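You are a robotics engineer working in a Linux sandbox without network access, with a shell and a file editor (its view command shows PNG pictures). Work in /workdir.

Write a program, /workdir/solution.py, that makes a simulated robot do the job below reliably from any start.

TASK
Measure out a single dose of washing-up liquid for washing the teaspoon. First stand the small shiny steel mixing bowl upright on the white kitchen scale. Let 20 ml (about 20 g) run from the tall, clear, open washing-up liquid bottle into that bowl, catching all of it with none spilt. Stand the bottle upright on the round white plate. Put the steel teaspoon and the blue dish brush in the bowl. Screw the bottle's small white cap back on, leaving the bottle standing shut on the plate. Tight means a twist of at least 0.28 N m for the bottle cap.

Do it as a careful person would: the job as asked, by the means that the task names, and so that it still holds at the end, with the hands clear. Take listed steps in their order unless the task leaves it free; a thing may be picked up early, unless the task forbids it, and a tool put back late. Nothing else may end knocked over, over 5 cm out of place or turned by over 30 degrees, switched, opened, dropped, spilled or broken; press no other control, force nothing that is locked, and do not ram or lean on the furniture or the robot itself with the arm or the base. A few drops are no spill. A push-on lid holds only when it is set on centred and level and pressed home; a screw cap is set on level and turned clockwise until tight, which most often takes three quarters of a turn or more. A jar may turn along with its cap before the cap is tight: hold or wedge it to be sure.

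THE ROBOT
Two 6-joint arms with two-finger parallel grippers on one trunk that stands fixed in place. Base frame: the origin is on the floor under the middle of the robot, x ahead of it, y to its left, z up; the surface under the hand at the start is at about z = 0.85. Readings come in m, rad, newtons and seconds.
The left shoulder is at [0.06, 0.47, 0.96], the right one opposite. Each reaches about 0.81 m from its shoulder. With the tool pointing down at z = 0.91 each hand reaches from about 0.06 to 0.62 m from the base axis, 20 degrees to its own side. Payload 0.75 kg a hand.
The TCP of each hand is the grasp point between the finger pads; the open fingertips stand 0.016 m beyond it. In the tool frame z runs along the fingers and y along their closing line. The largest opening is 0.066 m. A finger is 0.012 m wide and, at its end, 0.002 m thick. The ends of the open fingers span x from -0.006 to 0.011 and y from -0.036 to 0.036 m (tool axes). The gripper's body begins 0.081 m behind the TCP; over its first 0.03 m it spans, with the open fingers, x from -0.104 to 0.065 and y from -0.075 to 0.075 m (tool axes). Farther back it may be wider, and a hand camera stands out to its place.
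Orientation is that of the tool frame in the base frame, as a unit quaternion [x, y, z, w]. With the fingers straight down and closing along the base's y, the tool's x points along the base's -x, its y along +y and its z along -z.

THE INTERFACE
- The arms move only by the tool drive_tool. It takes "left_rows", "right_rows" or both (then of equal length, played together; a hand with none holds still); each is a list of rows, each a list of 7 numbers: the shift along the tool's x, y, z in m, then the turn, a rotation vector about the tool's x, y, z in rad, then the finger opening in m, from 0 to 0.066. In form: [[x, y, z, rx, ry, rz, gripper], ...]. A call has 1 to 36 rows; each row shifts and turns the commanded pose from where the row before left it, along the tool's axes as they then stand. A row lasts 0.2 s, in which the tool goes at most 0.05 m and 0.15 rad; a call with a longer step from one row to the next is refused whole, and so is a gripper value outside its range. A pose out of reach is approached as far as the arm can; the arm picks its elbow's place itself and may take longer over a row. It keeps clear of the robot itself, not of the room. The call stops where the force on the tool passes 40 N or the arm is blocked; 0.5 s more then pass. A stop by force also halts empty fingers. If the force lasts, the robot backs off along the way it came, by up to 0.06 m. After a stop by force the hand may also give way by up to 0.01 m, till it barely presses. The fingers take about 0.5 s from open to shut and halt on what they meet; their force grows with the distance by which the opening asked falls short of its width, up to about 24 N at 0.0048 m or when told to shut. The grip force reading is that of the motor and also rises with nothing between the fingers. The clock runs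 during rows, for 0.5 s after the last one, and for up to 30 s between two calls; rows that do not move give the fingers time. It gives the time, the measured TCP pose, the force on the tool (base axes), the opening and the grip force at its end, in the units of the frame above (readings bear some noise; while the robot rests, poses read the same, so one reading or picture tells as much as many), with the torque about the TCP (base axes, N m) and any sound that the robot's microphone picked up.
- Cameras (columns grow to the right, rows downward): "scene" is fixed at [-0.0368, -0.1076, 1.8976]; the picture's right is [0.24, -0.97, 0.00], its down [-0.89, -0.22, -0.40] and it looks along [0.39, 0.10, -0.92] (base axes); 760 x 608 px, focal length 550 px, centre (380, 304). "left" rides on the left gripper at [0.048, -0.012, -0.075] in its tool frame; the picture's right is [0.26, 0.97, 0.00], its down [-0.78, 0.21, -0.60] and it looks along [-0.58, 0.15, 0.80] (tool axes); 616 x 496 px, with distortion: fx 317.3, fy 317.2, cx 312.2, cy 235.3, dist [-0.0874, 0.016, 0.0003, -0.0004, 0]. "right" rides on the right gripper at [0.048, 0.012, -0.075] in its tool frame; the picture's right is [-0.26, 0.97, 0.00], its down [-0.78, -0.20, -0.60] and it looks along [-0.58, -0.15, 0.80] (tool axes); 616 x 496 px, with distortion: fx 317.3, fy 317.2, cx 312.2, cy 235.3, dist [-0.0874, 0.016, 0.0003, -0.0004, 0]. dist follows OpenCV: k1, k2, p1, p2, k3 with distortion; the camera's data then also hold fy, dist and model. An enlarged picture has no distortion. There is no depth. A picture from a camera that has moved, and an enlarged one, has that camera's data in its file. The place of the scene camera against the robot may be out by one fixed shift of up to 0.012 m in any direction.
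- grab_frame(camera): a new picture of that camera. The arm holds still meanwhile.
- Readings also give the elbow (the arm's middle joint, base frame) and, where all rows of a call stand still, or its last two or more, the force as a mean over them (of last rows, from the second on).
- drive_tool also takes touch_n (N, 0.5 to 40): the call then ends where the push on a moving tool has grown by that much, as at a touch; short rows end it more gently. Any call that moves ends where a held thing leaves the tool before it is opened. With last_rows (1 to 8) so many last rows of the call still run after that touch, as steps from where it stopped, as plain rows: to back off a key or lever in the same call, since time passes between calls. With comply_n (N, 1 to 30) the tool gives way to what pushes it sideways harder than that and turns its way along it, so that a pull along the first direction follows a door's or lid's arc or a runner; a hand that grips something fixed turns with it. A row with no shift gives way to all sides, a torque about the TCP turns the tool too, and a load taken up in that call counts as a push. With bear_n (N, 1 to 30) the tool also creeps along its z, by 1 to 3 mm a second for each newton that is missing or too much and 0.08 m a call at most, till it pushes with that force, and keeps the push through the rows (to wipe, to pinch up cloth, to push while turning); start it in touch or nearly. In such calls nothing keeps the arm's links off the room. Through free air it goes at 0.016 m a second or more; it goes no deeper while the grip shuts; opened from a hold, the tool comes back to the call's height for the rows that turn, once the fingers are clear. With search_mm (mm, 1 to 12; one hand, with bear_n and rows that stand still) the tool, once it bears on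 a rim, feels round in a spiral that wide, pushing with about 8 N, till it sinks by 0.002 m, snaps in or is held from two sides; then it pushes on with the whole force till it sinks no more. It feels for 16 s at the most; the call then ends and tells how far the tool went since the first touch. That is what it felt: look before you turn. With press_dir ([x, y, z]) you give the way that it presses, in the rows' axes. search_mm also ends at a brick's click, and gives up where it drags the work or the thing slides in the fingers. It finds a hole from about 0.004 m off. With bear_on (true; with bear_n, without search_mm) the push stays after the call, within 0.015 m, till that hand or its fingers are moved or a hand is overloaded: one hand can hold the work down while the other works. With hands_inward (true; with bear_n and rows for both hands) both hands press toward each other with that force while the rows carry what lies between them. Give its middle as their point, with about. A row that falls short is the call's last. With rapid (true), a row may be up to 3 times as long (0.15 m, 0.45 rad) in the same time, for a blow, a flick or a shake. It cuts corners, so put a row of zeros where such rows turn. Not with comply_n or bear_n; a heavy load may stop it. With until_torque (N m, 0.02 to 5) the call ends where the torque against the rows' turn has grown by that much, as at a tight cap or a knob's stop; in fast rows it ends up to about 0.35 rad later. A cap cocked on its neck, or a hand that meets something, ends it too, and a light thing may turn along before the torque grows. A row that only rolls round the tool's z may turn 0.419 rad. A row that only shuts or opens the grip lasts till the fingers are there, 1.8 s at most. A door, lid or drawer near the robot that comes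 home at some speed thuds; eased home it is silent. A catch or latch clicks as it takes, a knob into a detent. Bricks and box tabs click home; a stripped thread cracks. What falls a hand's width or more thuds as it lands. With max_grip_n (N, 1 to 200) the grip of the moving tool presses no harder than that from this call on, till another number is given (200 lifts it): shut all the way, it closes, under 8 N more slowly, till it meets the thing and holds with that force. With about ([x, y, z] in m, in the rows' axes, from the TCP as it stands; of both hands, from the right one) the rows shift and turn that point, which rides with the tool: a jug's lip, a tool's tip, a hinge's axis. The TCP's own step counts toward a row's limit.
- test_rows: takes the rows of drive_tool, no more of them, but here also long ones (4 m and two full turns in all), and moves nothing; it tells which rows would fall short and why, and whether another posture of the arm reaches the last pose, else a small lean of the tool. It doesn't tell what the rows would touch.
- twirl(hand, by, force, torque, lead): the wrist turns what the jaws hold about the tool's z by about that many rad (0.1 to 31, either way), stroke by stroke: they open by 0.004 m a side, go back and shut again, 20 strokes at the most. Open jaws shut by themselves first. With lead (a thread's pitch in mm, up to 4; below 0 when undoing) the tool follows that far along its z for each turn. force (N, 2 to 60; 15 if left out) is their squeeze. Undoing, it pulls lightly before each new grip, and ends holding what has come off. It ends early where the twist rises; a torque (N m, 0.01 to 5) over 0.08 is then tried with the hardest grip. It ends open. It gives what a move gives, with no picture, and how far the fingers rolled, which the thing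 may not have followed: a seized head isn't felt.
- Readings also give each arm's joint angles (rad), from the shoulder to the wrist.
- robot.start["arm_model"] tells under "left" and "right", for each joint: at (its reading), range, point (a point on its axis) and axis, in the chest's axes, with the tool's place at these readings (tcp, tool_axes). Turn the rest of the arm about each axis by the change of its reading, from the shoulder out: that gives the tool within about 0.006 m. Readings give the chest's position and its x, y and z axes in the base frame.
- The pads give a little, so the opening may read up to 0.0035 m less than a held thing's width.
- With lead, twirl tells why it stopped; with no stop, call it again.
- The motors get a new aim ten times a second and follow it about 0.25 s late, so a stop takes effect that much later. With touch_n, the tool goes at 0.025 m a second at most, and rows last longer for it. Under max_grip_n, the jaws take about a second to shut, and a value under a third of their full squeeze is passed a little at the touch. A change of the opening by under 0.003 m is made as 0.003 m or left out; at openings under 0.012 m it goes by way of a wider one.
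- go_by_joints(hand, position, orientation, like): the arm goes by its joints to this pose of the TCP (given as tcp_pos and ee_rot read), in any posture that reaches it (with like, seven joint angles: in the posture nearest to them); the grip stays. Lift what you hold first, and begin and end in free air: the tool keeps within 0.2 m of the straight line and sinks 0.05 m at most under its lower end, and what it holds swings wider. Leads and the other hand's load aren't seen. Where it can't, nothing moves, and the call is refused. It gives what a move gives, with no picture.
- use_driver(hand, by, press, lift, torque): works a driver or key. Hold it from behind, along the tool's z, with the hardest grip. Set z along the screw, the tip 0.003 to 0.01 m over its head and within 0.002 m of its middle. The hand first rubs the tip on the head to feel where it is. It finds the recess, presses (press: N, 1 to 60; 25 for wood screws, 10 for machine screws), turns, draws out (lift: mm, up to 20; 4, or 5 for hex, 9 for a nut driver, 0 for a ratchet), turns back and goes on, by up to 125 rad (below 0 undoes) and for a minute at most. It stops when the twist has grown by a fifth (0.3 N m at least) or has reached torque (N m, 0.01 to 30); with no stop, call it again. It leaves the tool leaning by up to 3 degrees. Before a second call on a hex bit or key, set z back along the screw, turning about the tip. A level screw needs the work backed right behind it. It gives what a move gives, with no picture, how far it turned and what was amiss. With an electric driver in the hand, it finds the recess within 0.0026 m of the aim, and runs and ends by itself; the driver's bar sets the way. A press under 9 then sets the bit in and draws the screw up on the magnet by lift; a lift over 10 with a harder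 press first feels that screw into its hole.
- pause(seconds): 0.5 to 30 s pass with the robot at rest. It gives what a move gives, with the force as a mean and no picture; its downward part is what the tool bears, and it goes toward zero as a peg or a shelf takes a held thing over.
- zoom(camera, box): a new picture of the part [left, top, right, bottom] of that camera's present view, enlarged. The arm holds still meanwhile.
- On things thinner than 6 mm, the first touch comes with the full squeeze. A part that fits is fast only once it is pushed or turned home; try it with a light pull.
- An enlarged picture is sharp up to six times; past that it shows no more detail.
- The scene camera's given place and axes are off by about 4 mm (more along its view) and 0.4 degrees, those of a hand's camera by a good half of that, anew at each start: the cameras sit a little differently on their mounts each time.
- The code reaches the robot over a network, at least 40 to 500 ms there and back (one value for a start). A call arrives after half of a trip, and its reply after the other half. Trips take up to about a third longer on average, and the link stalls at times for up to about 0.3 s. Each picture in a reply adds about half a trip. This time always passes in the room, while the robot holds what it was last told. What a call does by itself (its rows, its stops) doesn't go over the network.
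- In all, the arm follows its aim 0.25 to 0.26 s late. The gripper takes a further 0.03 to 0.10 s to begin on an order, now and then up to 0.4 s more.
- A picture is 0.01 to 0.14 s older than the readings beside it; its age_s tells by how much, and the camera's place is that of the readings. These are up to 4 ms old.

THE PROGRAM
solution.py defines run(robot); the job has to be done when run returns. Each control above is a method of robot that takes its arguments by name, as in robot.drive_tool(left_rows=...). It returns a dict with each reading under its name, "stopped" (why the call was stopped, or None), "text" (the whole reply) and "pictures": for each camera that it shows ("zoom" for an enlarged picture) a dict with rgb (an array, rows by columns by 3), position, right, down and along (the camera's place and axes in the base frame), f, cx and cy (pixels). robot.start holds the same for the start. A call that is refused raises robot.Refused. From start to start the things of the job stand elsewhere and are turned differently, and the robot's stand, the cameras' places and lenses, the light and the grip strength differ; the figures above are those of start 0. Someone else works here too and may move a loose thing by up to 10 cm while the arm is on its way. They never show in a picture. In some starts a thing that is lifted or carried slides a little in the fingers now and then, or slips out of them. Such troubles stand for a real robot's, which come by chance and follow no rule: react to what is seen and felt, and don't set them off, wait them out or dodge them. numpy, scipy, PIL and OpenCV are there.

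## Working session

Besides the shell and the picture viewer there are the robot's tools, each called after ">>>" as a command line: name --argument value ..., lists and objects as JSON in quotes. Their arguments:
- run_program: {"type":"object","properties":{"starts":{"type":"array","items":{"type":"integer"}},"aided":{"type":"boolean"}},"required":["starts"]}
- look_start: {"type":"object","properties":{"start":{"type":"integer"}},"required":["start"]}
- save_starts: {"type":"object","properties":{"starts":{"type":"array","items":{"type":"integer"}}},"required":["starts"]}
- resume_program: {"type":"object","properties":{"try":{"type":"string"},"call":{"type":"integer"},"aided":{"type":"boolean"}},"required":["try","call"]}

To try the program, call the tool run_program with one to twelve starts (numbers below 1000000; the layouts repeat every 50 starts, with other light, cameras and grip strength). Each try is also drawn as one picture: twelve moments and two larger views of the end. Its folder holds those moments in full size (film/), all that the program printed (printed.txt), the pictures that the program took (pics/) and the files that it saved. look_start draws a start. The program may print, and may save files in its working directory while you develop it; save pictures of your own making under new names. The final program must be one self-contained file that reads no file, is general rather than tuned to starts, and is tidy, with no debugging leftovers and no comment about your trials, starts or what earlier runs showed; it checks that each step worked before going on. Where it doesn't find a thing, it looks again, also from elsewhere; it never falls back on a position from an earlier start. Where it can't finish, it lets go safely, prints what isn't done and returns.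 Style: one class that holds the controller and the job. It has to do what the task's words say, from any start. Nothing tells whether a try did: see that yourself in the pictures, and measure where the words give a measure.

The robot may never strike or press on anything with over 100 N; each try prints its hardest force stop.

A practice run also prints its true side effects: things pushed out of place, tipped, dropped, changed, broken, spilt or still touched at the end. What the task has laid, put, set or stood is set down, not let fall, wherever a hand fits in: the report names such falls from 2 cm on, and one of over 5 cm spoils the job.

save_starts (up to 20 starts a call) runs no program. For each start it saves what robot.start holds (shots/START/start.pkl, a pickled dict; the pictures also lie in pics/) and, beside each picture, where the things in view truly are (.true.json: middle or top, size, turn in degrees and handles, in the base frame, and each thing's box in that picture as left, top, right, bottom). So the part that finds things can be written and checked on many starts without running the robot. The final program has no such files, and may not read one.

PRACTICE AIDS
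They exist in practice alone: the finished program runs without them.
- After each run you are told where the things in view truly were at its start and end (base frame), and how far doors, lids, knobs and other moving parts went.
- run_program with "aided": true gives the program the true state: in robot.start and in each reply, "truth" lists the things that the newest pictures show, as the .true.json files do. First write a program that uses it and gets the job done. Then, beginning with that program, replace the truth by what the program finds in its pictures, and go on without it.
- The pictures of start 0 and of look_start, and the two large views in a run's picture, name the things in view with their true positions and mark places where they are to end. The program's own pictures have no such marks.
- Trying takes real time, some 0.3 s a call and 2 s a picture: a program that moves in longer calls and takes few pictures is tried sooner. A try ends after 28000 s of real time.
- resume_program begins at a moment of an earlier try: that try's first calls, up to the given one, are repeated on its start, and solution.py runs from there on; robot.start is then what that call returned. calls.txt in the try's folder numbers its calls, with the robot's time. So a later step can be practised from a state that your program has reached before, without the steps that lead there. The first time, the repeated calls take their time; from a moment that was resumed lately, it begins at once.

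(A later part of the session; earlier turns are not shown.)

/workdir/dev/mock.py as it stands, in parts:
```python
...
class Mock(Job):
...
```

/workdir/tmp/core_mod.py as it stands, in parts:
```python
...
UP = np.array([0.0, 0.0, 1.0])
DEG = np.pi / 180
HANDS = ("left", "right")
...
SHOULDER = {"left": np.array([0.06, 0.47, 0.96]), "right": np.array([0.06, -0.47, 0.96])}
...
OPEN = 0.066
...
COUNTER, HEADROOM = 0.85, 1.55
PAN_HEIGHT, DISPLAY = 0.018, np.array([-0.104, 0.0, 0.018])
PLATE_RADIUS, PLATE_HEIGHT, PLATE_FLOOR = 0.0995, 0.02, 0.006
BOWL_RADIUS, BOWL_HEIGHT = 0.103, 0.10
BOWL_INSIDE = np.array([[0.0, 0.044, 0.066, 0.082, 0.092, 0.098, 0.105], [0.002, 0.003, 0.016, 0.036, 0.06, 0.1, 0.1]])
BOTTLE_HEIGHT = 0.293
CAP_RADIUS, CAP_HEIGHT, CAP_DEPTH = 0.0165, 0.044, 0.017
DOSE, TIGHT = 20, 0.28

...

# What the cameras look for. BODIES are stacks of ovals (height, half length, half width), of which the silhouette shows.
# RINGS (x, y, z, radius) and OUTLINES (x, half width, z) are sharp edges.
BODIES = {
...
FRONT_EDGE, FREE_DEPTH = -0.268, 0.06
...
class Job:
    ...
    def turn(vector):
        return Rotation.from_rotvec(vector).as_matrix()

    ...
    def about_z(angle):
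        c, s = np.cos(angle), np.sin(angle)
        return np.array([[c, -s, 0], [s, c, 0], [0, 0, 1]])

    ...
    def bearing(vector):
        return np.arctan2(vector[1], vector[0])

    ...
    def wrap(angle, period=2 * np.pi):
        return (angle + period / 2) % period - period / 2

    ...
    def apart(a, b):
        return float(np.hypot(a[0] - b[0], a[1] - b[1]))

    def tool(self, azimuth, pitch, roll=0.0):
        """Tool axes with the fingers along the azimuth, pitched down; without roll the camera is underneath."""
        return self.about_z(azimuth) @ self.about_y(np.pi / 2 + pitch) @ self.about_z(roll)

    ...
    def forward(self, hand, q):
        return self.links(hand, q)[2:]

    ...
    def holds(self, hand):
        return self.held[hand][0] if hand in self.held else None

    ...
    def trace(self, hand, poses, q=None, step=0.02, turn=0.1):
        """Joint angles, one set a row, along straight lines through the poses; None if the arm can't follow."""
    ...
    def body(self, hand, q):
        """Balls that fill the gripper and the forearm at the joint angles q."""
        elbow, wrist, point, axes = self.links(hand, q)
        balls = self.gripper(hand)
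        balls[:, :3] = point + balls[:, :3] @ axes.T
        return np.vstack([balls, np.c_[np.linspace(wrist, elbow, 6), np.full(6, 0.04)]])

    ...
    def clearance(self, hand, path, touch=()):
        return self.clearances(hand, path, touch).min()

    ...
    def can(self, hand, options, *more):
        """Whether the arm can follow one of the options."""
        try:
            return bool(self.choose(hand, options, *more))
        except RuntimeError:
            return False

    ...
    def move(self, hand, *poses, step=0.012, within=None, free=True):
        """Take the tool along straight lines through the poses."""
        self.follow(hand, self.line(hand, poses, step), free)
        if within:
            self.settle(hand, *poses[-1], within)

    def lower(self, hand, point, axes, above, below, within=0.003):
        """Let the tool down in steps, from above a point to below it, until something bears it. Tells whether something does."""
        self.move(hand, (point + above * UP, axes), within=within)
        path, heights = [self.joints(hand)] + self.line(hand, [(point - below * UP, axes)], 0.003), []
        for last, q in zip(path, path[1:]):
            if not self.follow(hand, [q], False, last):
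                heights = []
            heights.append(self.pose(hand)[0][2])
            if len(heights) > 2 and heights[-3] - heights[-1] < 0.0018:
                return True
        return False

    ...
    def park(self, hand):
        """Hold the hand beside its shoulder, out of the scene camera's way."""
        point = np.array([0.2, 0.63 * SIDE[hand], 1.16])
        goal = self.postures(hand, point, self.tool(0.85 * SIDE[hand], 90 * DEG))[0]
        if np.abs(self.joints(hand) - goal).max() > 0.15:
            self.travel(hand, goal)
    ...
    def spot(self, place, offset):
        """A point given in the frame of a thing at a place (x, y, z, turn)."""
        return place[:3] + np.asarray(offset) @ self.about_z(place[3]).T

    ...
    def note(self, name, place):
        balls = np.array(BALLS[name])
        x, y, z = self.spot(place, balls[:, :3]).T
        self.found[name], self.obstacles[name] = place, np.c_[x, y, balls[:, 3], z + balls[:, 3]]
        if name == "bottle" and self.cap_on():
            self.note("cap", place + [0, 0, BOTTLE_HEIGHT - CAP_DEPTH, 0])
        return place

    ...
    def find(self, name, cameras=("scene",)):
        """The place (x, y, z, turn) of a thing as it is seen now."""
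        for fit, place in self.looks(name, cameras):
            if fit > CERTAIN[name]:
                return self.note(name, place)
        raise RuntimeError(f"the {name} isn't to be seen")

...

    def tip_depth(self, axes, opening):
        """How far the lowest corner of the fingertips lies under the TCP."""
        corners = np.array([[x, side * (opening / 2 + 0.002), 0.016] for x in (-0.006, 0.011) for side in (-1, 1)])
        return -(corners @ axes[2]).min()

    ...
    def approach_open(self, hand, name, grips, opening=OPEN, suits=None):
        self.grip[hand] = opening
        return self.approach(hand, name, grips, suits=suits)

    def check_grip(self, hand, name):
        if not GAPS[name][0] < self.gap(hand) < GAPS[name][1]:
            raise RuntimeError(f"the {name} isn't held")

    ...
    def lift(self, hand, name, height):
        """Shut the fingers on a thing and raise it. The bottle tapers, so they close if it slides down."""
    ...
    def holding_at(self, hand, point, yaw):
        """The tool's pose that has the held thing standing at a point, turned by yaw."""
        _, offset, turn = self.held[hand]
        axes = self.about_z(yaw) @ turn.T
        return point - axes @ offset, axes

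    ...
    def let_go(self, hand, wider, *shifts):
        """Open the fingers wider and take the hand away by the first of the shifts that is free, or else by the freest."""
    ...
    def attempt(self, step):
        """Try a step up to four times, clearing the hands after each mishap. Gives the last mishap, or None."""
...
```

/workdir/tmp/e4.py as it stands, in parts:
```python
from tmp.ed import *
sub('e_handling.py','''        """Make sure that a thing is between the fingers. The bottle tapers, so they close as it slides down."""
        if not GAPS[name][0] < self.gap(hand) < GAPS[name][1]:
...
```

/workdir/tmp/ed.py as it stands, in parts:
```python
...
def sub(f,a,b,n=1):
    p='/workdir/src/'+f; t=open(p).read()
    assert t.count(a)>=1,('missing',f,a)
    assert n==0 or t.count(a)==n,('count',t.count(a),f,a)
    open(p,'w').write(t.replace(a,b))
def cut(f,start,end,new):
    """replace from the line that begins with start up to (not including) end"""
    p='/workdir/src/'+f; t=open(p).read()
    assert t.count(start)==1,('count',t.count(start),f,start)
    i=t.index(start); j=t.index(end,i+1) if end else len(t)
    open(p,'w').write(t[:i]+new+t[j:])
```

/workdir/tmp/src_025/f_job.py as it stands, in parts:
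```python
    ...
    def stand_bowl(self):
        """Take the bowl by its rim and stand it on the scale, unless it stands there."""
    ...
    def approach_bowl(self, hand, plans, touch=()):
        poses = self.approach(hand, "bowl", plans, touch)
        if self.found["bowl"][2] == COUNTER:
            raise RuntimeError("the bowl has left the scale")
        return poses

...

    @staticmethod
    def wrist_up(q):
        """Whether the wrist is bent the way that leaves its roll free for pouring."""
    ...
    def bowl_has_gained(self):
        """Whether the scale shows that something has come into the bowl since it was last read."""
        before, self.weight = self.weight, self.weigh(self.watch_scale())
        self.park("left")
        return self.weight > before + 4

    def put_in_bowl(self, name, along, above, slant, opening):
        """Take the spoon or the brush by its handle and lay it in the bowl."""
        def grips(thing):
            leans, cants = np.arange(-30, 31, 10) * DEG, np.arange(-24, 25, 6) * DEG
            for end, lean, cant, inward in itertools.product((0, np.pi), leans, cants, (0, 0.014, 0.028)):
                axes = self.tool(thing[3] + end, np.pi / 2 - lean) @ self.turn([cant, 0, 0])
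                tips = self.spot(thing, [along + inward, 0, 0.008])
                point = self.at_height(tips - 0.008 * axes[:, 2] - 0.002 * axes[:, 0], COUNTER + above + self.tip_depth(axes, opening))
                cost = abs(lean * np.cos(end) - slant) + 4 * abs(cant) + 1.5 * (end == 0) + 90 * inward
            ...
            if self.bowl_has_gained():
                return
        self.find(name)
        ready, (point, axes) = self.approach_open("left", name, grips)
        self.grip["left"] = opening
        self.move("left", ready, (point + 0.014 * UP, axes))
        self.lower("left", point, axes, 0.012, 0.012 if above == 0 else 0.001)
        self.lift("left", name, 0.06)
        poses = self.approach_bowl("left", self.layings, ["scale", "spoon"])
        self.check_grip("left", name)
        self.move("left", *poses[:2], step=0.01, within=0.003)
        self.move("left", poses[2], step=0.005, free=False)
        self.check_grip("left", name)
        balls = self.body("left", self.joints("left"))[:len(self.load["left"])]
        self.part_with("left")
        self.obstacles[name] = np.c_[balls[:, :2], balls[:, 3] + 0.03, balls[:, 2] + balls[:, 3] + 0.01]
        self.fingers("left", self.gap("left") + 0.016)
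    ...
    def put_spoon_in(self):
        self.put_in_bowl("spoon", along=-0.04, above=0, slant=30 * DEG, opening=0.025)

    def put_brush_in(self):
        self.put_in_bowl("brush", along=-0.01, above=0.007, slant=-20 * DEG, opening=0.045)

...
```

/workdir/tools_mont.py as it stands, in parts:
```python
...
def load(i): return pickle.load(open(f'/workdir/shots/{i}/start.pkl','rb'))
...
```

```bash
cd /workdir && cat > tmp/fall2.py <<'E'
from dev.mock import *
from multiprocessing import Pool
def one(i):
    s=Mock(i); out=[]
    ch=s.choose
    def choose(h,options,*a,**k):
        options=list(options); q,poses=ch(h,options,*a,**k)
        if s.target=='spoon' and s.stepname=='put_spoon_in' and not out:
            p,R=poses[-1]; sp=s.found['spoon']; L=s.about_z(sp[3]).T; path=s.trace(h,poses,q)
            z=L@R[:,2]; out.append('rel %s yaw %4.0f r%.3f lean%3.0f cant%3.0f x%3.0f el%.2f %.2f room %2.0f brush %s'%((sp-s.found['scale'])[:2].round(3),sp[3]/DEG,s.apart(sp,SHOULDER['left']),np.degrees(np.arcsin(z[0])),np.degrees(np.arcsin(R[2,1])),1e3*(L@(p+.008*R[:,2]-sp[:3]))[0],q[2],path[-1][2],1e3*s.clearance(h,path,a[0]),(s.found['brush']-s.found['scale'])[:2].round(2)))
        if s.target=='bowl' and s.holds(h)=='spoon':
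            path=s.trace(h,poses,q); b=s.body(h,path[-1])[:len(s.load[h])]; out.append('z%.0f low%.0f'%(1e3*(b[:,2]-.868).mean(),1e3*(b[:,2]-b[:,3]-.868).min()))
        return q,poses
    s.choose=choose
    for st in (s.survey,s.stand_bowl): s.attempt(st)
    s.weight=170; s.attempt(s.put_spoon_in)
    return '%2d %s '%(i,s.found['scale'][:2].round(2))+' '.join(out)+' '.join(r for r in s.rep if r.startswith('FAIL'))
if __name__=='__main__':
    with Pool(2) as p:
        for r in p.imap(one,range(40)): print(r,flush=True)
E
./py tmp/fall2.py
```

```text
 0 [0.52 0.12] rel [-0.22 -0.07] yaw -102 r0.483 lean 30 cant  0 x-42 el1.86 1.92 room 20 brush [-0.24  0.19] z42 low14
 1 [0.62 0.07] rel [-0.232 -0.109] yaw   48 r0.604 lean-20 cant 11 x-42 el0.83 0.95 room 19 brush [-0.25  0.12] z56 low9
 2 [0.57 0.17] rel [-0.231 -0.077] yaw  -48 r0.468 lean 30 cant  0 x-42 el2.11 2.18 room 23 brush [-0.22  0.16] z42 low18
 3 [0.57 0.07] rel [-0.22 -0.15] yaw  149 r0.621 lean-30 cant  0 x-42 el0.72 0.84 room 17 brush [-0.22  0.16] z38 low15
 4 [0.52 0.12] rel [-0.211 -0.061] yaw -160 r0.480 lean-20 cant  0 x-42 el1.41 1.49 room 13 brush [-0.23  0.16] z35 low22
 5 [0.57 0.12] rel [-0.203 -0.132] yaw -109 r0.570 lean 20 cant  0 x-42 el1.21 1.30 room 16 brush [-0.24  0.25] z44 low28
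 6 [0.57 0.12] rel [-0.221 -0.05 ] yaw -164 r0.492 lean-30 cant  0 x-42 el1.43 1.50 room 19 brush [-0.21  0.3 ] z36 low25
 7 [0.62 0.12] rel [-0.221 -0.04 ] yaw   35 r0.515 lean 30 cant  0 x-42 el1.15 1.23 room 22 brush [-0.22  0.16] z45 low23
 8 [0.52 0.12] rel [-0.221 -0.066] yaw -161 r0.479 lean-20 cant  0 x-42 el1.41 1.49 room 25 brush [-0.24  0.29] z35 low22
 9 [0.57 0.17] rel [-0.254 -0.101] yaw  -95 r0.475 lean 20 cant  0 x-42 el1.81 1.89 room 25 brush [-0.23  0.12] z42 low14
10 [0.57 0.02] rel [-0.221 -0.028] yaw -174 r0.558 lean-20 cant  0 x-42 el0.92 1.03 room 19 brush [-0.21  0.19] z57 low8
11 [0.62 0.07] rel [-0.194 -0.105] yaw   57 r0.623 lean-29 cant 10 x-42 el0.81 0.91 room 18 brush [-0.23  0.12] z44 low16
12 [0.57 0.12] rel [-0.238 -0.108] yaw  -61 r0.532 lean 30 cant  5 x-42 el1.85 1.91 room 21 brush [-0.22  0.16] z42 low14
13 [0.62 0.07] rel [-0.228 -0.088] yaw -136 r0.589 lean -0 cant -6 x-42 el0.73 0.87 room 14 brush [-0.23  0.12] z57 low9
14 [0.57 0.12] rel [-0.205 -0.103] yaw   74 r0.545 lean-10 cant  0 x-42 el0.87 0.99 room 25 brush [-0.22  0.28] z42 low10
15 [0.57 0.07] rel [-0.174 -0.156] yaw  -26 r0.649 lean 30 cant  0 x-42 el1.07 1.15 room 23 brush [-0.21  0.28] z40 low13
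16 [0.62 0.07] rel [-0.249 -0.075] yaw  -98 r0.567 lean 20 cant  0 x-42 el1.34 1.42 room 17 brush [-0.22  0.16] z59 low10
17 [0.52 0.02] rel [-0.2   -0.049] yaw -118 r0.562 lean -0 cant  0 x-42 el0.96 1.07 room 10 brush [-0.23  0.21] z55 low9
18 [0.57 0.02] rel [-0.221 -0.127] yaw  134 r0.644 lean-30 cant  0 x-42 el0.44 0.64 room 24 brush [-0.22  0.16] z38 low15
19 [0.57 0.07] rel [-0.224 -0.033] yaw   -3 r0.518 lean 30 cant  0 x-42 el1.58 1.64 room 23 brush [-0.2   0.22] z40 low13
20 [0.52 0.12] rel [-0.227 -0.075] yaw  -57 r0.484 lean 30 cant  0 x-42 el2.05 2.12 room 20 brush [-0.23  0.16] z42 low18
21 [0.57 0.07] rel [-0.218 -0.084] yaw   59 r0.564 lean-10 cant  6 x-42 el0.88 1.00 room 22 brush [-0.24  0.13] z46 low9
22 [0.62 0.12] rel [-0.246 -0.089] yaw   79 r0.539 lean-10 cant  0 x-42 el0.93 1.04 room 20 brush [-0.23  0.22] z52 low9
23 [0.57 0.17] rel [-0.227 -0.186] yaw    2 r0.561 lean 30 cant  0 x-42 el1.23 1.30 room 23 brush [-0.22  0.16] z42 low18
24 [0.57 0.07] rel [-0.227 -0.094] yaw -154 r0.568 lean-10 cant  0 x-42 el0.65 0.80 room 15 brush [-0.24  0.09] z46 low11
25 [0.57 0.02] rel [-0.221 -0.152] yaw  -35 r0.667 lean 30 cant  0 x-42 el0.97 1.06 room 23 brush [-0.24  0.13] z62 low10
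26 [0.62 0.12] rel [-0.251 -0.107] yaw  104 r0.551 lean-10 cant  0 x-42 el0.80 0.93 room 25 brush [-0.22  0.19] z52 low9
27 [0.62 0.12] rel [-0.235 -0.195] yaw  -73 r0.634 lean 30 cant  0 x-42 el1.33 1.40 room 23 brush [-0.25  0.16] z43 low13
28 [0.57 0.17] rel [-0.21  -0.116] yaw  -68 r0.512 lean 30 cant  0 x-42 el1.92 1.98 room 20 brush [-0.23  0.1 ] z40 low10
29 [0.57 0.07] rel [-0.212 -0.114] yaw  177 r0.593 lean-29 cant-10 x-42 el1.12 1.20 room  6 brush [-0.23  0.16] z37 low18
30 [0.57 0.17] rel [-0.143 -0.148] yaw -158 r0.578 lean-30 cant  0 x-42 el0.79 0.90 room 20 brush [-0.21  0.19] z36 low25
31 [0.57 0.12] rel [-0.223 -0.041] yaw  153 r0.484 lean-10 cant  0 x-42 el1.31 1.40 room 25 brush [-0.2   0.25] z42 low11
32 [0.52 0.12] rel [-0.224 -0.142] yaw  -68 r0.545 lean 30 cant  0 x-42 el1.80 1.86 room 23 brush [-0.22  0.16] z40 low10
33 [0.52 0.12] rel [-0.233 -0.141] yaw   54 r0.540 lean-10 cant  0 x-42 el0.93 1.04 room 25 brush [-0.22  0.16] z38 low15
34 [0.62 0.07] rel [-0.215 -0.093] yaw  -77 r0.601 lean 30 cant  0 x-42 el1.47 1.54 room 23 brush [-0.24  0.21] z59 low13
35 [0.52 0.12] rel [-0.152 -0.167] yaw  126 r0.601 lean-30 cant  0 x-42 el1.01 1.10 room 24 brush [-0.24  0.16] z36 low25
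36 [0.57 0.07] rel [-0.23  -0.144] yaw   36 r0.611 lean-29 cant 10 x-42 el0.81 0.92 room 18 brush [-0.22  0.16] z38 low19
37 [0.52 0.07] rel [-0.219 -0.04 ] yaw  -31 r0.501 lean 10 cant  0 x-42 el1.60 1.68 room 16 brush [-0.23  0.16] z46 low33
38 [0.57 0.07] rel [-0.219 -0.066] yaw -103 r0.548 lean 20 cant  0 x-42 el1.41 1.49 room 19 brush [-0.22  0.16] z48 low9
39 [0.62 0.12] rel [-0.259 -0.106] yaw   81 r0.545 lean-10 cant  0 x-42 el0.87 0.99 room 20 brush [-0.22  0.16] z52 low9
```

```bash
cd /workdir && cat > tmp/e20.py <<'E'
from tmp.ed import *
sub('b_motion', '''            if len(heights) > 2 and heights[-3] - heights[-1] < 0.0018:
                return True''', '''            lag = heights[-1] - self.forward(hand, q)[0][2]
            if len(heights) > 2 and heights[-3] - heights[-1] < 0.0018 and lag > 0.0035:
                return True''')
sub('a_head', '''
# What the cameras look for.''', '''# For each handle: where it is taken, how high the fingertips stay, the best lean of the hand, and the fingers' opening.
HANDLES = {"spoon": (-0.04, 0, 30 * DEG, 0.025), "brush": (-0.01, 0.007, -20 * DEG, 0.045)}

# What the cameras look for.''')
sub('a_head', 'PLATE_RADIUS, PLATE_HEIGHT, PLATE_FLOOR = 0.0995, 0.02, 0.006\nBOWL_RADIUS, BOWL_HEIGHT = 0.103, 0.10\n', 'PLATE_RADIUS, PLATE_FLOOR = 0.0995, 0.006\nBOWL_RADIUS = 0.103\n')
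sub('a_head', 'BOTTLE_HEIGHT = 0.293\nCAP_RADIUS, CAP_HEIGHT, CAP_DEPTH = 0.0165, 0.044, 0.017\n', 'BOTTLE_HEIGHT, CAP_DEPTH = 0.293, 0.017\n')
sub('e_handling', '    def tip_depth(self, axes, opening):', '    @staticmethod\n    def tip_depth(axes, opening):')
cut('f_job', '    def put_in_bowl(self, name, along', '        poses = self.approach_bowl("left", self.layings', '''    def handle_grips(self, name, place, inwards=(0, 0.014, 0.028), steepest=(30, 24)):
        """Grips on a handle, moved inward from its best spot, with the hand leaning along it and canted across it."""
        along, above, slant, opening = HANDLES[name]
        leans, cants = (np.arange(-most, most + 1, step) * DEG for most, step in zip(steepest, (10, 6)))
        for end, lean, cant, inward in itertools.product((0, np.pi), leans, cants, inwards):
            leaning = self.tool(place[3] + end, np.pi / 2 - lean)
            axes = leaning @ self.turn([cant, 0, 0])
            point = self.spot(place, [along + inward, 0, 0]) + leaning @ [-0.002, 0, 0.008] - 0.016 * axes[:, 2]
            point[2] = COUNTER + above + self.tip_depth(axes, opening)
            cost = abs(lean * np.cos(end) - slant) + 4 * abs(cant) + 1.5 * (end == 0) + 90 * inward
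            yield cost, [(point + 0.055 * UP, axes), (point, axes)]

    def take_by_handle(self, name, wide=OPEN, **limits):
        """Take the spoon or the brush with the left hand. For the flat spoon, the fingertips feel for the counter."""
        _, above, _, opening = HANDLES[name]
        ready, (point, axes) = self.approach_open("left", name, lambda place: self.handle_grips(name, place, **limits), wide)
        self.grip["left"] = opening
        self.move("left", ready, (point + 0.014 * UP, axes))
        self.lower("left", point, axes, 0.012, 0.001 if above else 0.012)
        self.lift("left", name, 0.055)

    def bring_spoon_near(self):
        """If the end of the spoon's handle is hard to reach, take its neck with the hand slanting far out and lay it nearer."""
        def settings():
            for x, y in itertools.product((0.05, 0.07), np.arange(-0.16, 0.01, 0.02)):
                point, axes = self.holding_at("left", self.spot(self.found["scale"], [FRONT_EDGE + x, y, 0]), spoon[3])
                yield 10 * (x - y), [(point + 0.05 * UP, axes), (point, axes)]

        spoon = self.find("spoon")
        if self.can("left", self.handle_grips("spoon", spoon, inwards=[0]), ("spoon", "counter"), lambda q: q[2] > 0.6):
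            return
        self.take_by_handle("spoon", 0.04, inwards=[0.045], steepest=(50, 42))
        spoon = self.found["spoon"]
        over, (point, axes) = self.choose("left", settings(), ["counter"], from_here=True)[1]
        self.move("left", over)
        self.check_grip("left", "spoon")
        self.lower("left", point, axes, 0.014, 0.002)
        self.let_go("left", 0.022, 0.055 * UP)
        self.park("left")

    def put_in_bowl(self, name):
        """Take the spoon or the brush by its handle and lay it in the bowl."""
        if self.weight is None:
            raise RuntimeError("the dose has to come first")
        if name in self.taken_at:
            self.stand_bowl()
            if self.bowl_has_gained():
                return
        if name == "spoon":
            self.bring_spoon_near()
        self.find(name)
        self.take_by_handle(name)
''')
sub('f_job', '''        self.put_in_bowl("spoon", along=-0.04, above=0, slant=30 * DEG, opening=0.025)''', '''        self.put_in_bowl("spoon")''')
sub('f_job', '''        self.put_in_bowl("brush", along=-0.01, above=0.007, slant=-20 * DEG, opening=0.045)''', '''        self.put_in_bowl("brush")''')
E
cat tmp/ed.py; ./py tmp/e20.py; sed -n '/def put_in_bowl/,/def steady_bottle/p' src/f_job.py
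```

```text
import sys
def sub(f,a,b,n=1):
    p='/workdir/src/'+f; t=open(p).read()
    assert t.count(a)>=1,('missing',f,a)
    assert n==0 or t.count(a)==n,('count',t.count(a),f,a)
    open(p,'w').write(t.replace(a,b))
def cut(f,start,end,new):
    """replace from the line that begins with start up to (not including) end"""
    p='/workdir/src/'+f; t=open(p).read()
    assert t.count(start)==1,('count',t.count(start),f,start)
    i=t.index(start); j=t.index(end,i+1) if end else len(t)
    open(p,'w').write(t[:i]+new+t[j:])
    def put_in_bowl(self, name, along, above, slant, opening):
        """Take the spoon or the brush by its handle and lay it in the bowl."""
        def grips(thing):
            leans, cants = np.arange(-30, 31, 10) * DEG, np.arange(-24, 25, 6) * DEG
            for end, lean, cant, inward in itertools.product((0, np.pi), leans, cants, (0, 0.014, 0.028)):
                axes = self.tool(thing[3] + end, np.pi / 2 - lean) @ self.turn([cant, 0, 0])
                tips = self.spot(thing, [along + inward, 0, 0.008])
                point = self.at_height(tips - 0.008 * axes[:, 2] - 0.002 * axes[:, 0], COUNTER + above + self.tip_depth(axes, opening))
                cost = abs(lean * np.cos(end) - slant) + 4 * abs(cant) + 1.5 * (end == 0) + 90 * inward
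                yield cost, [(point + 0.055 * UP, axes), (point, axes)]

        if self.weight is None:
            raise RuntimeError("the dose has to come first")
        if name in self.taken_at:
            self.stand_bowl()
            if self.bowl_has_gained():
                return
        self.find(name)
        ready, (point, axes) = self.approach_open("left", name, grips)
        self.grip["left"] = opening
        self.move("left", ready, (point + 0.014 * UP, axes))
        self.lower("left", point, axes, 0.012, 0.012 if above == 0 else 0.001)
        self.lift("left", name, 0.06)
        poses = self.approach_bowl("left", self.layings, ["scale", "spoon"])
        self.check_grip("left", name)
        self.move("left", *poses[:2], step=0.01, within=0.003)
        self.move("left", poses[2], step=0.005, free=False)
        self.check_grip("left", name)
        balls = self.body("left", self.joints("left"))[:len(self.load["left"])]
        self.part_with("left")
        self.obstacles[name] = np.c_[balls[:, :2], balls[:, 3] + 0.03, balls[:, 2] + balls[:, 3] + 0.01]
        self.fingers("left", self.gap("left") + 0.016)
        self.move("left", *poses[1::-1], free=False)
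        if not self.bowl_has_gained():
            raise RuntimeError(f"the {name} isn't in the bowl")

    def put_spoon_in(self):
        self.put_in_bowl("spoon", along=-0.04, above=0, slant=30 * DEG, opening=0.025)

    def put_brush_in(self):
        self.put_in_bowl("brush", along=-0.01, above=0.007, slant=-20 * DEG, opening=0.045)

    def steady_bottle(self):Traceback (most recent call last):
  File "/workdir/tmp/e20.py", line 2, in <module>
    sub('b_motion', '''            if len(heights) > 2 and heights[-3] - heights[-1] < 0.0018:
    ~~~^^^^^^^^^^^^^^^^^^^^^^^^^^^^^^^^^^^^^^^^^^^^^^^^^^^^^^^^^^^^^^^^^^^^^^^^^^^^^^^^^^^^^^^
                    return True''', '''            lag = heights[-1] - self.forward(hand, q)[0][2]
                    ^^^^^^^^^^^^^^^^^^^^^^^^^^^^^^^^^^^^^^^^^^^^^^^^^^^^^^^^^^^^^^^^^^^^^^^^^^^^^^
                if len(heights) > 2 and heights[-3] - heights[-1] < 0.0018 and lag > 0.0035:
                ^^^^^^^^^^^^^^^^^^^^^^^^^^^^^^^^^^^^^^^^^^^^^^^^^^^^^^^^^^^^^^^^^^^^^^^^^^^^
                    return True''')
                    ^^^^^^^^^^^^^^^
  File "/workdir/tmp/ed.py", line 3, in sub
    p='/workdir/src/'+f; t=open(p).read()
                           ~~~~^^^
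FileNotFoundError: [Errno 2] No such file or directory: '/workdir/src/b_motion'
```

```bash
cd /workdir && sed -i -E "s/(sub|cut)\('([a-f]_[a-z]+)'/\1('\2.py'/" tmp/e20.py && ./py tmp/e20.py && cat > tmp/e21.py <<'E'
from tmp.ed import *
cut('f_job.py', '    def bring_spoon_near', '        over, (point, axes) = self.choose("left", settings(), ["counter"]', '''    def bring_spoon_near(self):
        """If the end of the spoon's handle is hard to reach, take its neck with the hand slanting far out and lay it nearer."""
        def settings():
            for x, y in itertools.product((0.05, 0.07), np.arange(-0.16, 0.01, 0.02)):
                target = self.spot(self.found["scale"], [FRONT_EDGE + x, y, 0])
                point, axes = self.holding_at("left", target, self.found["spoon"][3])
                yield 10 * (x - y), [(point + 0.05 * UP, axes), (point, axes)]

        good_grips = self.handle_grips("spoon", self.found["spoon"], inwards=[0])
        if self.can("left", good_grips, ("spoon", "counter"), lambda q: q[2] > 0.6):
            return
        self.take_by_handle("spoon", 0.04, inwards=[0.045], steepest=(50, 42))
''')
sub('f_job.py','''        if name == "spoon":
            self.bring_spoon_near()
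        self.find(name)
''','''        self.find(name)
        if name == "spoon":
            self.bring_spoon_near()
''')
E
./py tmp/e21.py && cat > tmp/fall.py <<'E'
from dev.mock import *
import pickle
from multiprocessing import Pool
def one(a):
    run,x,y,yaw=a
    s=Mock(1); D=pickle.load(open('runs/%s/state_stand_bottle.pkl'%run,'rb'))
    for k in('found','obstacles'): setattr(s,k,dict(D[k]))
    s.W.update(s.found); s.weight=170
    for h in HANDS: s.park(h)
    if x: s.note('spoon',np.array([x,y,COUNTER,yaw*DEG]))
    s.rep=[]; s.stepname='x'
    log=[]; ch=s.choose
    def choose(h,options,*a,**k):
        options=list(options); q,poses=ch(h,options,*a,**k); who=traceback.extract_stack()[-2].name
        if who=='approach' and s.target=='spoon':
            p,R=poses[-1]; sp=s.found['spoon']; L=s.about_z(sp[3]).T; path=s.trace(h,poses,q)
            z=L@R[:,2]; log.append('[r%.2f l%3.0f c%3.0f x%3.0f el%.2f rm%.0f]'%(s.apart(sp,SHOULDER['left']),np.degrees(np.arcsin(z[0])),np.degrees(np.arcsin(R[2,1])),1e3*(L@(p+.008*R[:,2]-sp[:3]))[0],path[-1][2],1e3*s.clearance(h,path,a[0])))
        if who=='approach' and s.target=='bowl':
            path=s.trace(h,poses,q); log.append('z%.0f'%(1e3*(s.body(h,path[-1])[:len(s.load[h]),2]-.868).mean()))
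        return q,poses
    s.choose=choose
    try: s.put_spoon_in()
    except RuntimeError as e: log.append('FAIL '+str(e)[:30]+' '+'>'.join(f.name for f in traceback.extract_tb(e.__traceback__)[1:]))
    return '%.2f %.2f %4d '%(x,y,yaw)+' '.join(log)
if __name__=='__main__':
    A=[('026_start101',x,y,yaw) for x,y in((.44,-.05),(.455,-.088),(.42,-.14),(.50,-.10)) for yaw in range(-180,180,30)]+[('025_start68',0,0,0)]
    with Pool(2) as p:
        for r in p.imap(one,A): print(r,flush=True)
E
./py tmp/fall.py
```

```text
0.44 -0.05 -180 [r0.64 l-29 c-10 x-42 el0.80 rm18] z42
0.44 -0.05 -150 [r0.64 l-18 c-22 x-42 el0.97 rm12] z56
0.44 -0.05 -120 [r0.64 l 10 c-18 x-42 el0.96 rm13] z56
0.44 -0.05  -90 [r0.64 l 20 c -6 x-42 el1.06 rm21] z64
0.44 -0.05  -60 [r0.64 l 20 c  0 x-42 el1.14 rm17] z59
0.44 -0.05  -30 [r0.64 l 30 c  0 x-42 el1.27 rm23] z62
0.44 -0.05    0 [r0.64 l 30 c  5 x-42 el1.02 rm21] z57
0.44 -0.05   30 [r0.64 l 27 c 21 x-41 el0.97 rm11] z62
0.44 -0.05   60 [r0.64 l-28 c 16 x-42 el0.93 rm15] z50
0.44 -0.05   90 [r0.64 l-29 c 10 x-42 el0.84 rm18] z51
0.44 -0.05  120 [r0.64 l-30 c  0 x-42 el0.69 rm24] z42
0.44 -0.05  150 [r0.64 l-30 c -5 x-42 el0.73 rm21] z39
0.46 -0.09 -180 [r0.68 l-27 c-21 x-42 el0.71 rm12] z50
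0.46 -0.09 -150 [r0.68 l  8 c-35 x  3 el0.93 rm9] [r0.64 l -0 c-24 x-42 el0.99 rm10] z57
0.46 -0.09 -120 [r0.68 l 18 c-22 x-42 el0.90 rm3] z66
0.46 -0.09  -90 [r0.68 l 30 c -5 x-42 el0.97 rm16] z59
0.46 -0.09  -60 [r0.68 l 29 c-10 x-42 el1.11 rm16] z57
0.46 -0.09  -30 [r0.68 l 30 c  0 x-42 el0.98 rm23] z62
0.46 -0.09    0 [r0.68 l 29 c 10 x-42 el0.82 rm18] z60
0.46 -0.09   30 [r0.68 l 26 c 26 x  4 el0.82 rm13] [r0.59 l 30 c  5 x-42 el0.86 rm21] z57
0.46 -0.09   60 [r0.68 l-27 c 21 x-42 el0.71 rm12] z50
0.46 -0.09   90 [r0.68 l-50 c  0 x  4 el0.98 rm13] [r0.58 l-20 c  0 x-42 el0.92 rm25] z60
0.46 -0.09  120 [r0.68 l-40 c  0 x  3 el1.06 rm17] [r0.64 l-30 c  0 x-42 el0.79 rm18] z42
0.46 -0.09  150 [r0.68 l-40 c  0 x  3 el0.93 rm17] [r0.59 l-20 c  0 x-42 el0.92 rm25] z57
0.42 -0.14 -180 [r0.71 l-15 c-39 x  2 el0.99 rm3] [r0.58 l-30 c  0 x-42 el1.06 rm20] z42
0.42 -0.14 -150 [r0.71 l 22 c-35 x  4 el0.88 rm2] [r0.64 l -0 c-24 x-42 el0.99 rm10] z57
0.42 -0.14 -120 [r0.71 l 27 c-21 x-41 el0.85 rm11] z62
0.42 -0.14  -90 [r0.71 l 30 c -5 x-42 el0.78 rm21] z59
0.42 -0.14  -60 [r0.71 l 30 c  5 x-42 el0.89 rm17] z68
0.42 -0.14  -30 [r0.71 l 22 c 35 x  4 el0.76 rm2] [r0.65 l 30 c  0 x-42 el1.17 rm23] z62
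0.42 -0.14    0 [r0.71 l 22 c 35 x  4 el1.08 rm2] [r0.65 l 30 c  5 x-42 el0.85 rm20] z57
0.42 -0.14   30 [r0.71 l 22 c 35 x  4 el0.90 rm2] [r0.62 l 28 c 16 x-42 el0.93 rm15] z62
0.42 -0.14   60 [r0.71 l-44 c 15 x  3 el0.93 rm5] [r0.64 l-29 c 10 x-42 el0.84 rm18] z51
0.42 -0.14   90 [r0.71 l-50 c -4 x  4 el0.65 rm2] [r0.54 l-10 c  0 x-42 el1.07 rm22] z57
0.42 -0.14  120 [r0.71 l-38 c-22 x  3 el0.62 rm2] [r0.58 l-20 c  0 x-42 el0.98 rm20] z57
0.42 -0.14  150 [r0.71 l-22 c-35 x  2 el0.83 rm3] [r0.65 l-28 c-16 x-42 el0.82 rm8] z47
0.50 -0.10 -180 [r0.72 l-47 c-11 x  3 el0.79 rm11] [r0.60 l-30 c  0 x-42 el0.84 rm24] z42
0.50 -0.10 -150 [r0.72 l-15 c-39 x  2 el0.86 rm8] [r0.62 l-10 c-18 x-42 el0.97 rm15] z60
0.50 -0.10 -120 [r0.72 l 24 c-31 x  4 el0.84 rm5] [r0.65 l 28 c-16 x-42 el1.15 rm15] z66
0.50 -0.10  -90 [r0.72 l 27 c-21 x-41 el0.96 rm11] z60
0.50 -0.10  -60 [r0.72 l 30 c  0 x-42 el0.77 rm13] z62
0.50 -0.10  -30 [r0.72 l 30 c  5 x-42 el0.74 rm21] z57
0.50 -0.10    0 [r0.72 l 27 c 21 x-41 el0.85 rm11] z62
0.50 -0.10   30 [r0.72 l 22 c 35 x  4 el0.88 rm7] [r0.62 l 28 c 16 x-42 el0.93 rm15] z62
0.50 -0.10   60 [r0.72 l-24 c 31 x  3 el0.86 rm11] [r0.64 l-29 c 10 x-42 el0.84 rm18] z51
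0.50 -0.10   90 [r0.72 l-38 c 14 x  3 el0.79 rm15] [r0.65 l-29 c 10 x-42 el0.82 rm18] z51
0.50 -0.10  120 [r0.72 l-50 c  0 x  4 el0.98 rm13] [r0.64 l-30 c  0 x-42 el0.79 rm18] z42
0.50 -0.10  150 [r0.72 l-50 c  0 x  4 el0.85 rm13] [r0.59 l-20 c  0 x-42 el0.92 rm25] z57
0.00 0.00    0 [r0.65 l-30 c -5 x-28 el0.85 rm3] z74
```

```bash
cd /workdir && cat > tmp/e22.py <<'E'
from tmp.ed import *
cut('f_job.py', '    def handle_grips', '    def take_by_handle', '''    def handle_grips(self, name, place, inward=0.0, steepest=(30, 24)):
        """Grips on a handle, at or inward of its best spot, with the hand leaning along it and canted across it."""
        along, above, slant, opening = HANDLES[name]
        leans, cants = (np.arange(-most, most + 1, step) * DEG for most, step in zip(steepest, (10, 6)))
        for end, lean, cant in itertools.product((0, np.pi), leans, cants):
            leaning = self.tool(place[3] + end, np.pi / 2 - lean)
            axes = leaning @ self.turn([cant, 0, 0])
            point = self.spot(place, [along + inward, 0, 0]) + leaning @ [-0.002, 0, 0.008] - 0.016 * axes[:, 2]
            point[2] = COUNTER + above + self.tip_depth(axes, opening)
            yield abs(lean * np.cos(end) - slant) + 4 * abs(cant) + 1.5 * (end == 0), [(point + 0.055 * UP, axes), (point, axes)]

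''')
cut('f_job.py', '    def bring_spoon_near', '        over, (point, axes) = self.choose("left", settings(), ["counter"]', '''    def bring_spoon_near(self):
        """If the end of the spoon's handle is hard to reach, take its neck with the hand slanting far out and lay it nearer."""
        def settings():
            for x, y, turn in itertools.product((0.05, 0.07), np.arange(-0.16, 0.01, 0.02), np.arange(-90, 91, 15) * DEG):
                target, yaw = self.spot(self.found["scale"], [FRONT_EDGE + x, y, 0]), self.found["spoon"][3] + turn
                askew = self.wrap(yaw - self.bearing(target - SHOULDER["left"]))
                point, axes = self.holding_at("left", target, yaw)
                yield 10 * (x - y) + 0.5 * abs(askew), [(point + 0.05 * UP, axes), (point, axes)]

        with contextlib.suppress(RuntimeError):
            touch = "spoon", "counter"
            q, poses = self.choose("left", self.handle_grips("spoon", self.found["spoon"]), touch)
            if q[2] > 0.6 and self.clearance("left", self.trace("left", poses, q, 0.03, 0.2), touch) > 0.005:
                return
        self.take_by_handle("spoon", 0.04, inward=0.045, steepest=(50, 42))
''')
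E
./py tmp/e22.py && ./py tmp/fall.py
```

```text
0.44 -0.05 -180 [r0.64 l-29 c-10 x-42 el0.80 rm18] z42
0.44 -0.05 -150 [r0.64 l-18 c-22 x-42 el0.97 rm12] z56
0.44 -0.05 -120 [r0.64 l 10 c-18 x-42 el0.96 rm13] z56
0.44 -0.05  -90 [r0.64 l 20 c -6 x-42 el1.06 rm21] z64
0.44 -0.05  -60 [r0.64 l 20 c  0 x-42 el1.14 rm17] z59
0.44 -0.05  -30 [r0.64 l 30 c  0 x-42 el1.27 rm23] z62
0.44 -0.05    0 [r0.64 l 30 c  5 x-42 el1.02 rm21] z57
0.44 -0.05   30 [r0.64 l 27 c 21 x-41 el0.97 rm11] z62
0.44 -0.05   60 [r0.64 l-28 c 16 x-42 el0.93 rm15] z50
0.44 -0.05   90 [r0.64 l-29 c 10 x-42 el0.84 rm18] z51
0.44 -0.05  120 [r0.64 l-30 c  0 x  3 el1.11 rm19] [r0.55 l-10 c  0 x-42 el0.95 rm6] z57
0.44 -0.05  150 [r0.64 l-30 c  0 x  3 el1.03 rm19] [r0.55 l-10 c  0 x-42 el0.95 rm6] z57
0.46 -0.09 -180 [r0.68 l-38 c-14 x  3 el0.97 rm15] FAIL the left arm has no way to do  put_spoon_in>put_in_bowl>take_by_handle>approach_open>approach>approach>choose>choose>choose
0.46 -0.09 -150 [r0.68 l  8 c-35 x  3 el0.93 rm9] FAIL the left arm has no way to do  put_spoon_in>put_in_bowl>take_by_handle>approach_open>approach>approach>choose>choose>choose
0.46 -0.09 -120 [r0.68 l 27 c-21 x  4 el0.87 rm16] [r0.57 l 20 c  6 x-42 el0.94 rm4] z62
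0.46 -0.09  -90 [r0.68 l 30 c -5 x-42 el0.97 rm16] z59
0.46 -0.09  -60 [r0.68 l 29 c-10 x-42 el1.11 rm16] z57
0.46 -0.09  -30 [r0.68 l 30 c  0 x-42 el0.98 rm23] z62
0.46 -0.09    0 [r0.68 l 29 c 10 x-42 el0.82 rm18] z60
0.46 -0.09   30 [r0.68 l 26 c 26 x  4 el0.82 rm13] [r0.57 l 20 c 11 x-42 el0.97 rm19] z59
0.46 -0.09   60 [r0.68 l-27 c 21 x  3 el0.89 rm16] [r0.57 l 30 c  0 x-42 el1.15 rm23] z62
0.46 -0.09   90 [r0.68 l-50 c  0 x  4 el0.98 rm13] [r0.59 l-30 c  0 x-42 el1.00 rm24] z42
0.46 -0.09  120 [r0.68 l-40 c  0 x  3 el1.06 rm17] [r0.55 l-10 c  0 x-42 el0.95 rm6] z57
0.46 -0.09  150 [r0.68 l-40 c  0 x  3 el0.93 rm17] [r0.55 l-10 c  0 x-42 el0.95 rm6] z57
0.42 -0.14 -180 [r0.71 l-15 c-39 x  2 el0.99 rm3] FAIL the left arm has no way to do  put_spoon_in>put_in_bowl>take_by_handle>approach_open>approach>approach>choose>choose>choose
0.42 -0.14 -150 [r0.71 l 22 c-35 x  4 el0.88 rm2] [r0.55 l-30 c  0 x-42 el1.19 rm14] z42
0.42 -0.14 -120 [r0.71 l 27 c-21 x-41 el0.85 rm11] z62
0.42 -0.14  -90 [r0.71 l 30 c -5 x-42 el0.78 rm21] z59
0.42 -0.14  -60 [r0.71 l 30 c  5 x-42 el0.89 rm17] z68
0.42 -0.14  -30 [r0.71 l 22 c 35 x  4 el0.76 rm2] [r0.64 l 30 c  0 x-42 el1.12 rm23] z62
0.42 -0.14    0 [r0.71 l 22 c 35 x  4 el1.08 rm2] [r0.57 l-20 c  0 x-42 el0.92 rm25] z60
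0.42 -0.14   30 [r0.71 l 22 c 35 x  4 el0.90 rm2] [r0.57 l-20 c  0 x-42 el0.92 rm25] z60
0.42 -0.14   60 [r0.71 l-44 c 15 x  3 el0.93 rm5] FAIL the left arm has no way to do  put_spoon_in>put_in_bowl>take_by_handle>approach_open>approach>approach>choose>choose>choose
0.42 -0.14   90 [r0.71 l-50 c -4 x  4 el0.65 rm2] [r0.57 l-20 c  0 x-42 el0.98 rm25] z57
0.42 -0.14  120 [r0.71 l-38 c-22 x  3 el0.62 rm2] [r0.57 l-20 c  0 x-42 el0.84 rm14] z57
0.42 -0.14  150 [r0.71 l-22 c-35 x  2 el0.83 rm3] FAIL the left arm has no way to do  put_spoon_in>put_in_bowl>take_by_handle>approach_open>approach>approach>choose>choose>choose
0.50 -0.10 -180 [r0.72 l-47 c-11 x  3 el0.79 rm11] FAIL the left arm has no way to do  put_spoon_in>put_in_bowl>take_by_handle>approach_open>approach>approach>choose>choose>choose
0.50 -0.10 -150 [r0.72 l-15 c-39 x  2 el0.86 rm8] FAIL the left arm has no way to do  put_spoon_in>put_in_bowl>take_by_handle>approach_open>approach>approach>choose>choose>choose
0.50 -0.10 -120 [r0.72 l 24 c-31 x  4 el0.84 rm5] [r0.64 l 10 c-18 x-42 el0.93 rm15] z56
0.50 -0.10  -90 [r0.72 l 27 c-21 x-41 el0.96 rm11] z60
0.50 -0.10  -60 [r0.72 l 30 c  0 x-42 el0.77 rm13] z62
0.50 -0.10  -30 [r0.72 l 39 c  9 x  4 el0.68 rm16] [r0.59 l 30 c  0 x-42 el1.46 rm15] z62
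0.50 -0.10    0 [r0.72 l 27 c 21 x-41 el0.85 rm11] z62
0.50 -0.10   30 [r0.72 l 22 c 35 x  4 el0.88 rm7] [r0.57 l-20 c  0 x-42 el0.92 rm25] z60
0.50 -0.10   60 [r0.72 l-24 c 31 x  3 el0.86 rm11] FAIL the left arm has no way to do  put_spoon_in>put_in_bowl>take_by_handle>approach_open>approach>approach>choose>choose>choose
0.50 -0.10   90 [r0.72 l-38 c 14 x  3 el0.79 rm15] FAIL the left arm has no way to do  put_spoon_in>put_in_bowl>take_by_handle>approach_open>approach>approach>choose>choose>choose
0.50 -0.10  120 [r0.72 l-50 c  0 x  4 el0.98 rm13] [r0.55 l-10 c  0 x-42 el0.95 rm6] z57
0.50 -0.10  150 [r0.72 l-50 c  0 x  4 el0.85 rm13] [r0.54 l 20 c  0 x-42 el1.09 rm3] z59
0.00 0.00    0 [r0.65 l-30 c  0 x  3 el1.05 rm19] FAIL the left arm has no way to do  put_spoon_in>put_in_bowl>take_by_handle>approach_open>approach>approach>choose>choose>choose
```

```bash
cd /workdir && cat > tmp/e23.py <<'E'
from tmp.ed import *
cut('f_job.py', '    def bring_spoon_near', '        self.move("left", over)\n        self.check_grip("left", "spoon")', '''    def spoon_in_reach(self, place):
        """Whether the left hand could take the spoon by its handle at a place, with a bent elbow and room to spare."""
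        touch = "spoon", "counter"
        try:
            q, poses = self.choose("left", self.handle_grips("spoon", place), touch)
        except RuntimeError:
            return False
        return q[2] > 0.6 and self.clearance("left", self.trace("left", poses, q, 0.03, 0.2), touch) > 0.005

    def bring_spoon_near(self):
        """Take the spoon by its neck, with the hand slanting far out, and lay it where its handle is in reach."""
        def settings():
            for place in places:
                point, axes = self.holding_at("left", place[:3], place[3])
                cost = 10 * self.apart(place, SHOULDER["left"]) + 0.5 * abs(place[3] - yaw)
                yield cost, [(point + 0.05 * UP, axes), (point, axes)]

        scale, yaw = self.found["scale"], self.found["spoon"][3]
        places = [np.r_[self.spot(scale, [FRONT_EDGE + 0.055, y, 0]), yaw + turn * DEG]
                  for y in np.arange(-0.16, 0.01, 0.02) for turn in (0, -25, 25, -50, 50)]
        places = list(filter(self.spoon_in_reach, places))
        if not places:
            return
        self.take_by_handle("spoon", 0.04, inward=0.045, steepest=(50, 42))
        over, (point, axes) = self.choose("left", settings(), ["counter"], from_here=True)[1]
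''')
sub('f_job.py','''        self.find(name)
        if name == "spoon":
            self.bring_spoon_near()
''','''        place = self.find(name)
        if name == "spoon" and not self.spoon_in_reach(place):
            self.bring_spoon_near()
''')
E
./py tmp/e23.py && time ./py tmp/fall.py | grep -E "\] \[|FAIL"
```

```text
0.44 -0.05  120 [r0.64 l-30 c  0 x  3 el1.11 rm19] [r0.57 l-20 c  0 x-42 el1.04 rm25] z57
0.44 -0.05  150 [r0.64 l-30 c  0 x  3 el1.03 rm19] [r0.57 l-20 c  0 x-42 el1.03 rm25] z57
0.46 -0.09 -180 [r0.68 l-38 c-14 x  3 el0.97 rm15] [r0.57 l-20 c  0 x-42 el0.84 rm20] z57
0.46 -0.09 -150 [r0.68 l  8 c-35 x  3 el0.93 rm9] [r0.59 l 20 c -6 x-42 el1.08 rm9] z64
0.46 -0.09 -120 [r0.68 l 27 c-21 x  4 el0.87 rm16] [r0.64 l 29 c-10 x-42 el1.07 rm18] z61
0.46 -0.09   30 [r0.68 l 26 c 26 x  4 el0.82 rm13] [r0.57 l-30 c  0 x-42 el0.96 rm24] z42
0.46 -0.09   60 [r0.68 l-27 c 21 x  3 el0.89 rm16] [r0.60 l-30 c  5 x-42 el0.93 rm21] z46
0.46 -0.09   90 [r0.68 l-50 c  0 x  4 el0.98 rm13] [r0.60 l-30 c  5 x-42 el0.96 rm21] z46
0.46 -0.09  120 [r0.68 l-40 c  0 x  3 el1.06 rm17] [r0.59 l-30 c  0 x-42 el1.17 rm24] z42
0.46 -0.09  150 [r0.68 l-40 c  0 x  3 el0.93 rm17] [r0.59 l-30 c  0 x-42 el1.15 rm24] z42
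0.42 -0.14 -180 [r0.71 l-15 c-39 x  2 el0.99 rm3] [r0.59 l 10 c -6 x-42 el0.97 rm8] z63
0.42 -0.14 -150 [r0.71 l 22 c-35 x  4 el0.88 rm2] [r0.66 l -9 c-24 x-42 el0.84 rm11] z60
0.42 -0.14  -30 [r0.71 l 22 c 35 x  4 el0.76 rm2] [r0.64 l 30 c  0 x-42 el0.92 rm23] z62
0.42 -0.14    0 [r0.71 l 22 c 35 x  4 el1.08 rm2] [r0.57 l-10 c  6 x-42 el0.97 rm22] z60
0.42 -0.14   30 [r0.71 l 22 c 35 x  4 el0.90 rm2] [r0.57 l-30 c  0 x-42 el0.96 rm24] z42
0.42 -0.14   60 [r0.71 l-44 c 15 x  3 el0.93 rm5] [r0.64 l-29 c 10 x-42 el0.81 rm18] z51
0.42 -0.14   90 [r0.71 l-50 c -4 x  4 el0.65 rm2] [r0.57 l-20 c  0 x-42 el1.00 rm25] z60
0.42 -0.14  120 [r0.71 l-38 c-22 x  3 el0.62 rm2] [r0.64 l-30 c  0 x-42 el0.76 rm18] z42
0.42 -0.14  150 [r0.71 l-22 c-35 x  2 el0.83 rm3] [r0.66 l-28 c-16 x-42 el0.79 rm10] z47
0.50 -0.10 -180 [r0.72 l-47 c-11 x  3 el0.79 rm11] [r0.57 l-20 c  0 x-42 el0.84 rm20] z57
0.50 -0.10 -150 [r0.72 l-15 c-39 x  2 el0.86 rm8] [r0.59 l 20 c -6 x-42 el1.08 rm9] z64
0.50 -0.10 -120 [r0.72 l 24 c-31 x  4 el0.84 rm5] [r0.66 l  9 c-24 x-42 el0.84 rm10] z57
0.50 -0.10  -30 [r0.72 l 39 c  9 x  4 el0.68 rm16] [r0.60 l 20 c  0 x-42 el1.32 rm20] z68
0.50 -0.10   30 [r0.72 l 22 c 35 x  4 el0.88 rm7] [r0.57 l-30 c  0 x-42 el0.96 rm24] z42
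0.50 -0.10   60 [r0.72 l-24 c 31 x  3 el0.86 rm11] [r0.59 l-30 c  0 x-42 el1.17 rm24] z42
0.50 -0.10   90 [r0.72 l-38 c 14 x  3 el0.79 rm15] [r0.57 l-20 c  0 x-42 el1.05 rm25] z57
0.50 -0.10  120 [r0.72 l-50 c  0 x  4 el0.98 rm13] [r0.59 l-30 c  0 x-42 el1.17 rm24] z42
0.50 -0.10  150 [r0.72 l-50 c  0 x  4 el0.85 rm13] [r0.59 l-30 c  0 x-42 el1.15 rm24] z42
0.00 0.00    0 [r0.65 l-30 c  0 x  3 el1.05 rm19] [r0.58 l-20 c  0 x-42 el1.01 rm24] z60
real	0m50.335s
user	1m36.638s
sys	0m0.942s
```

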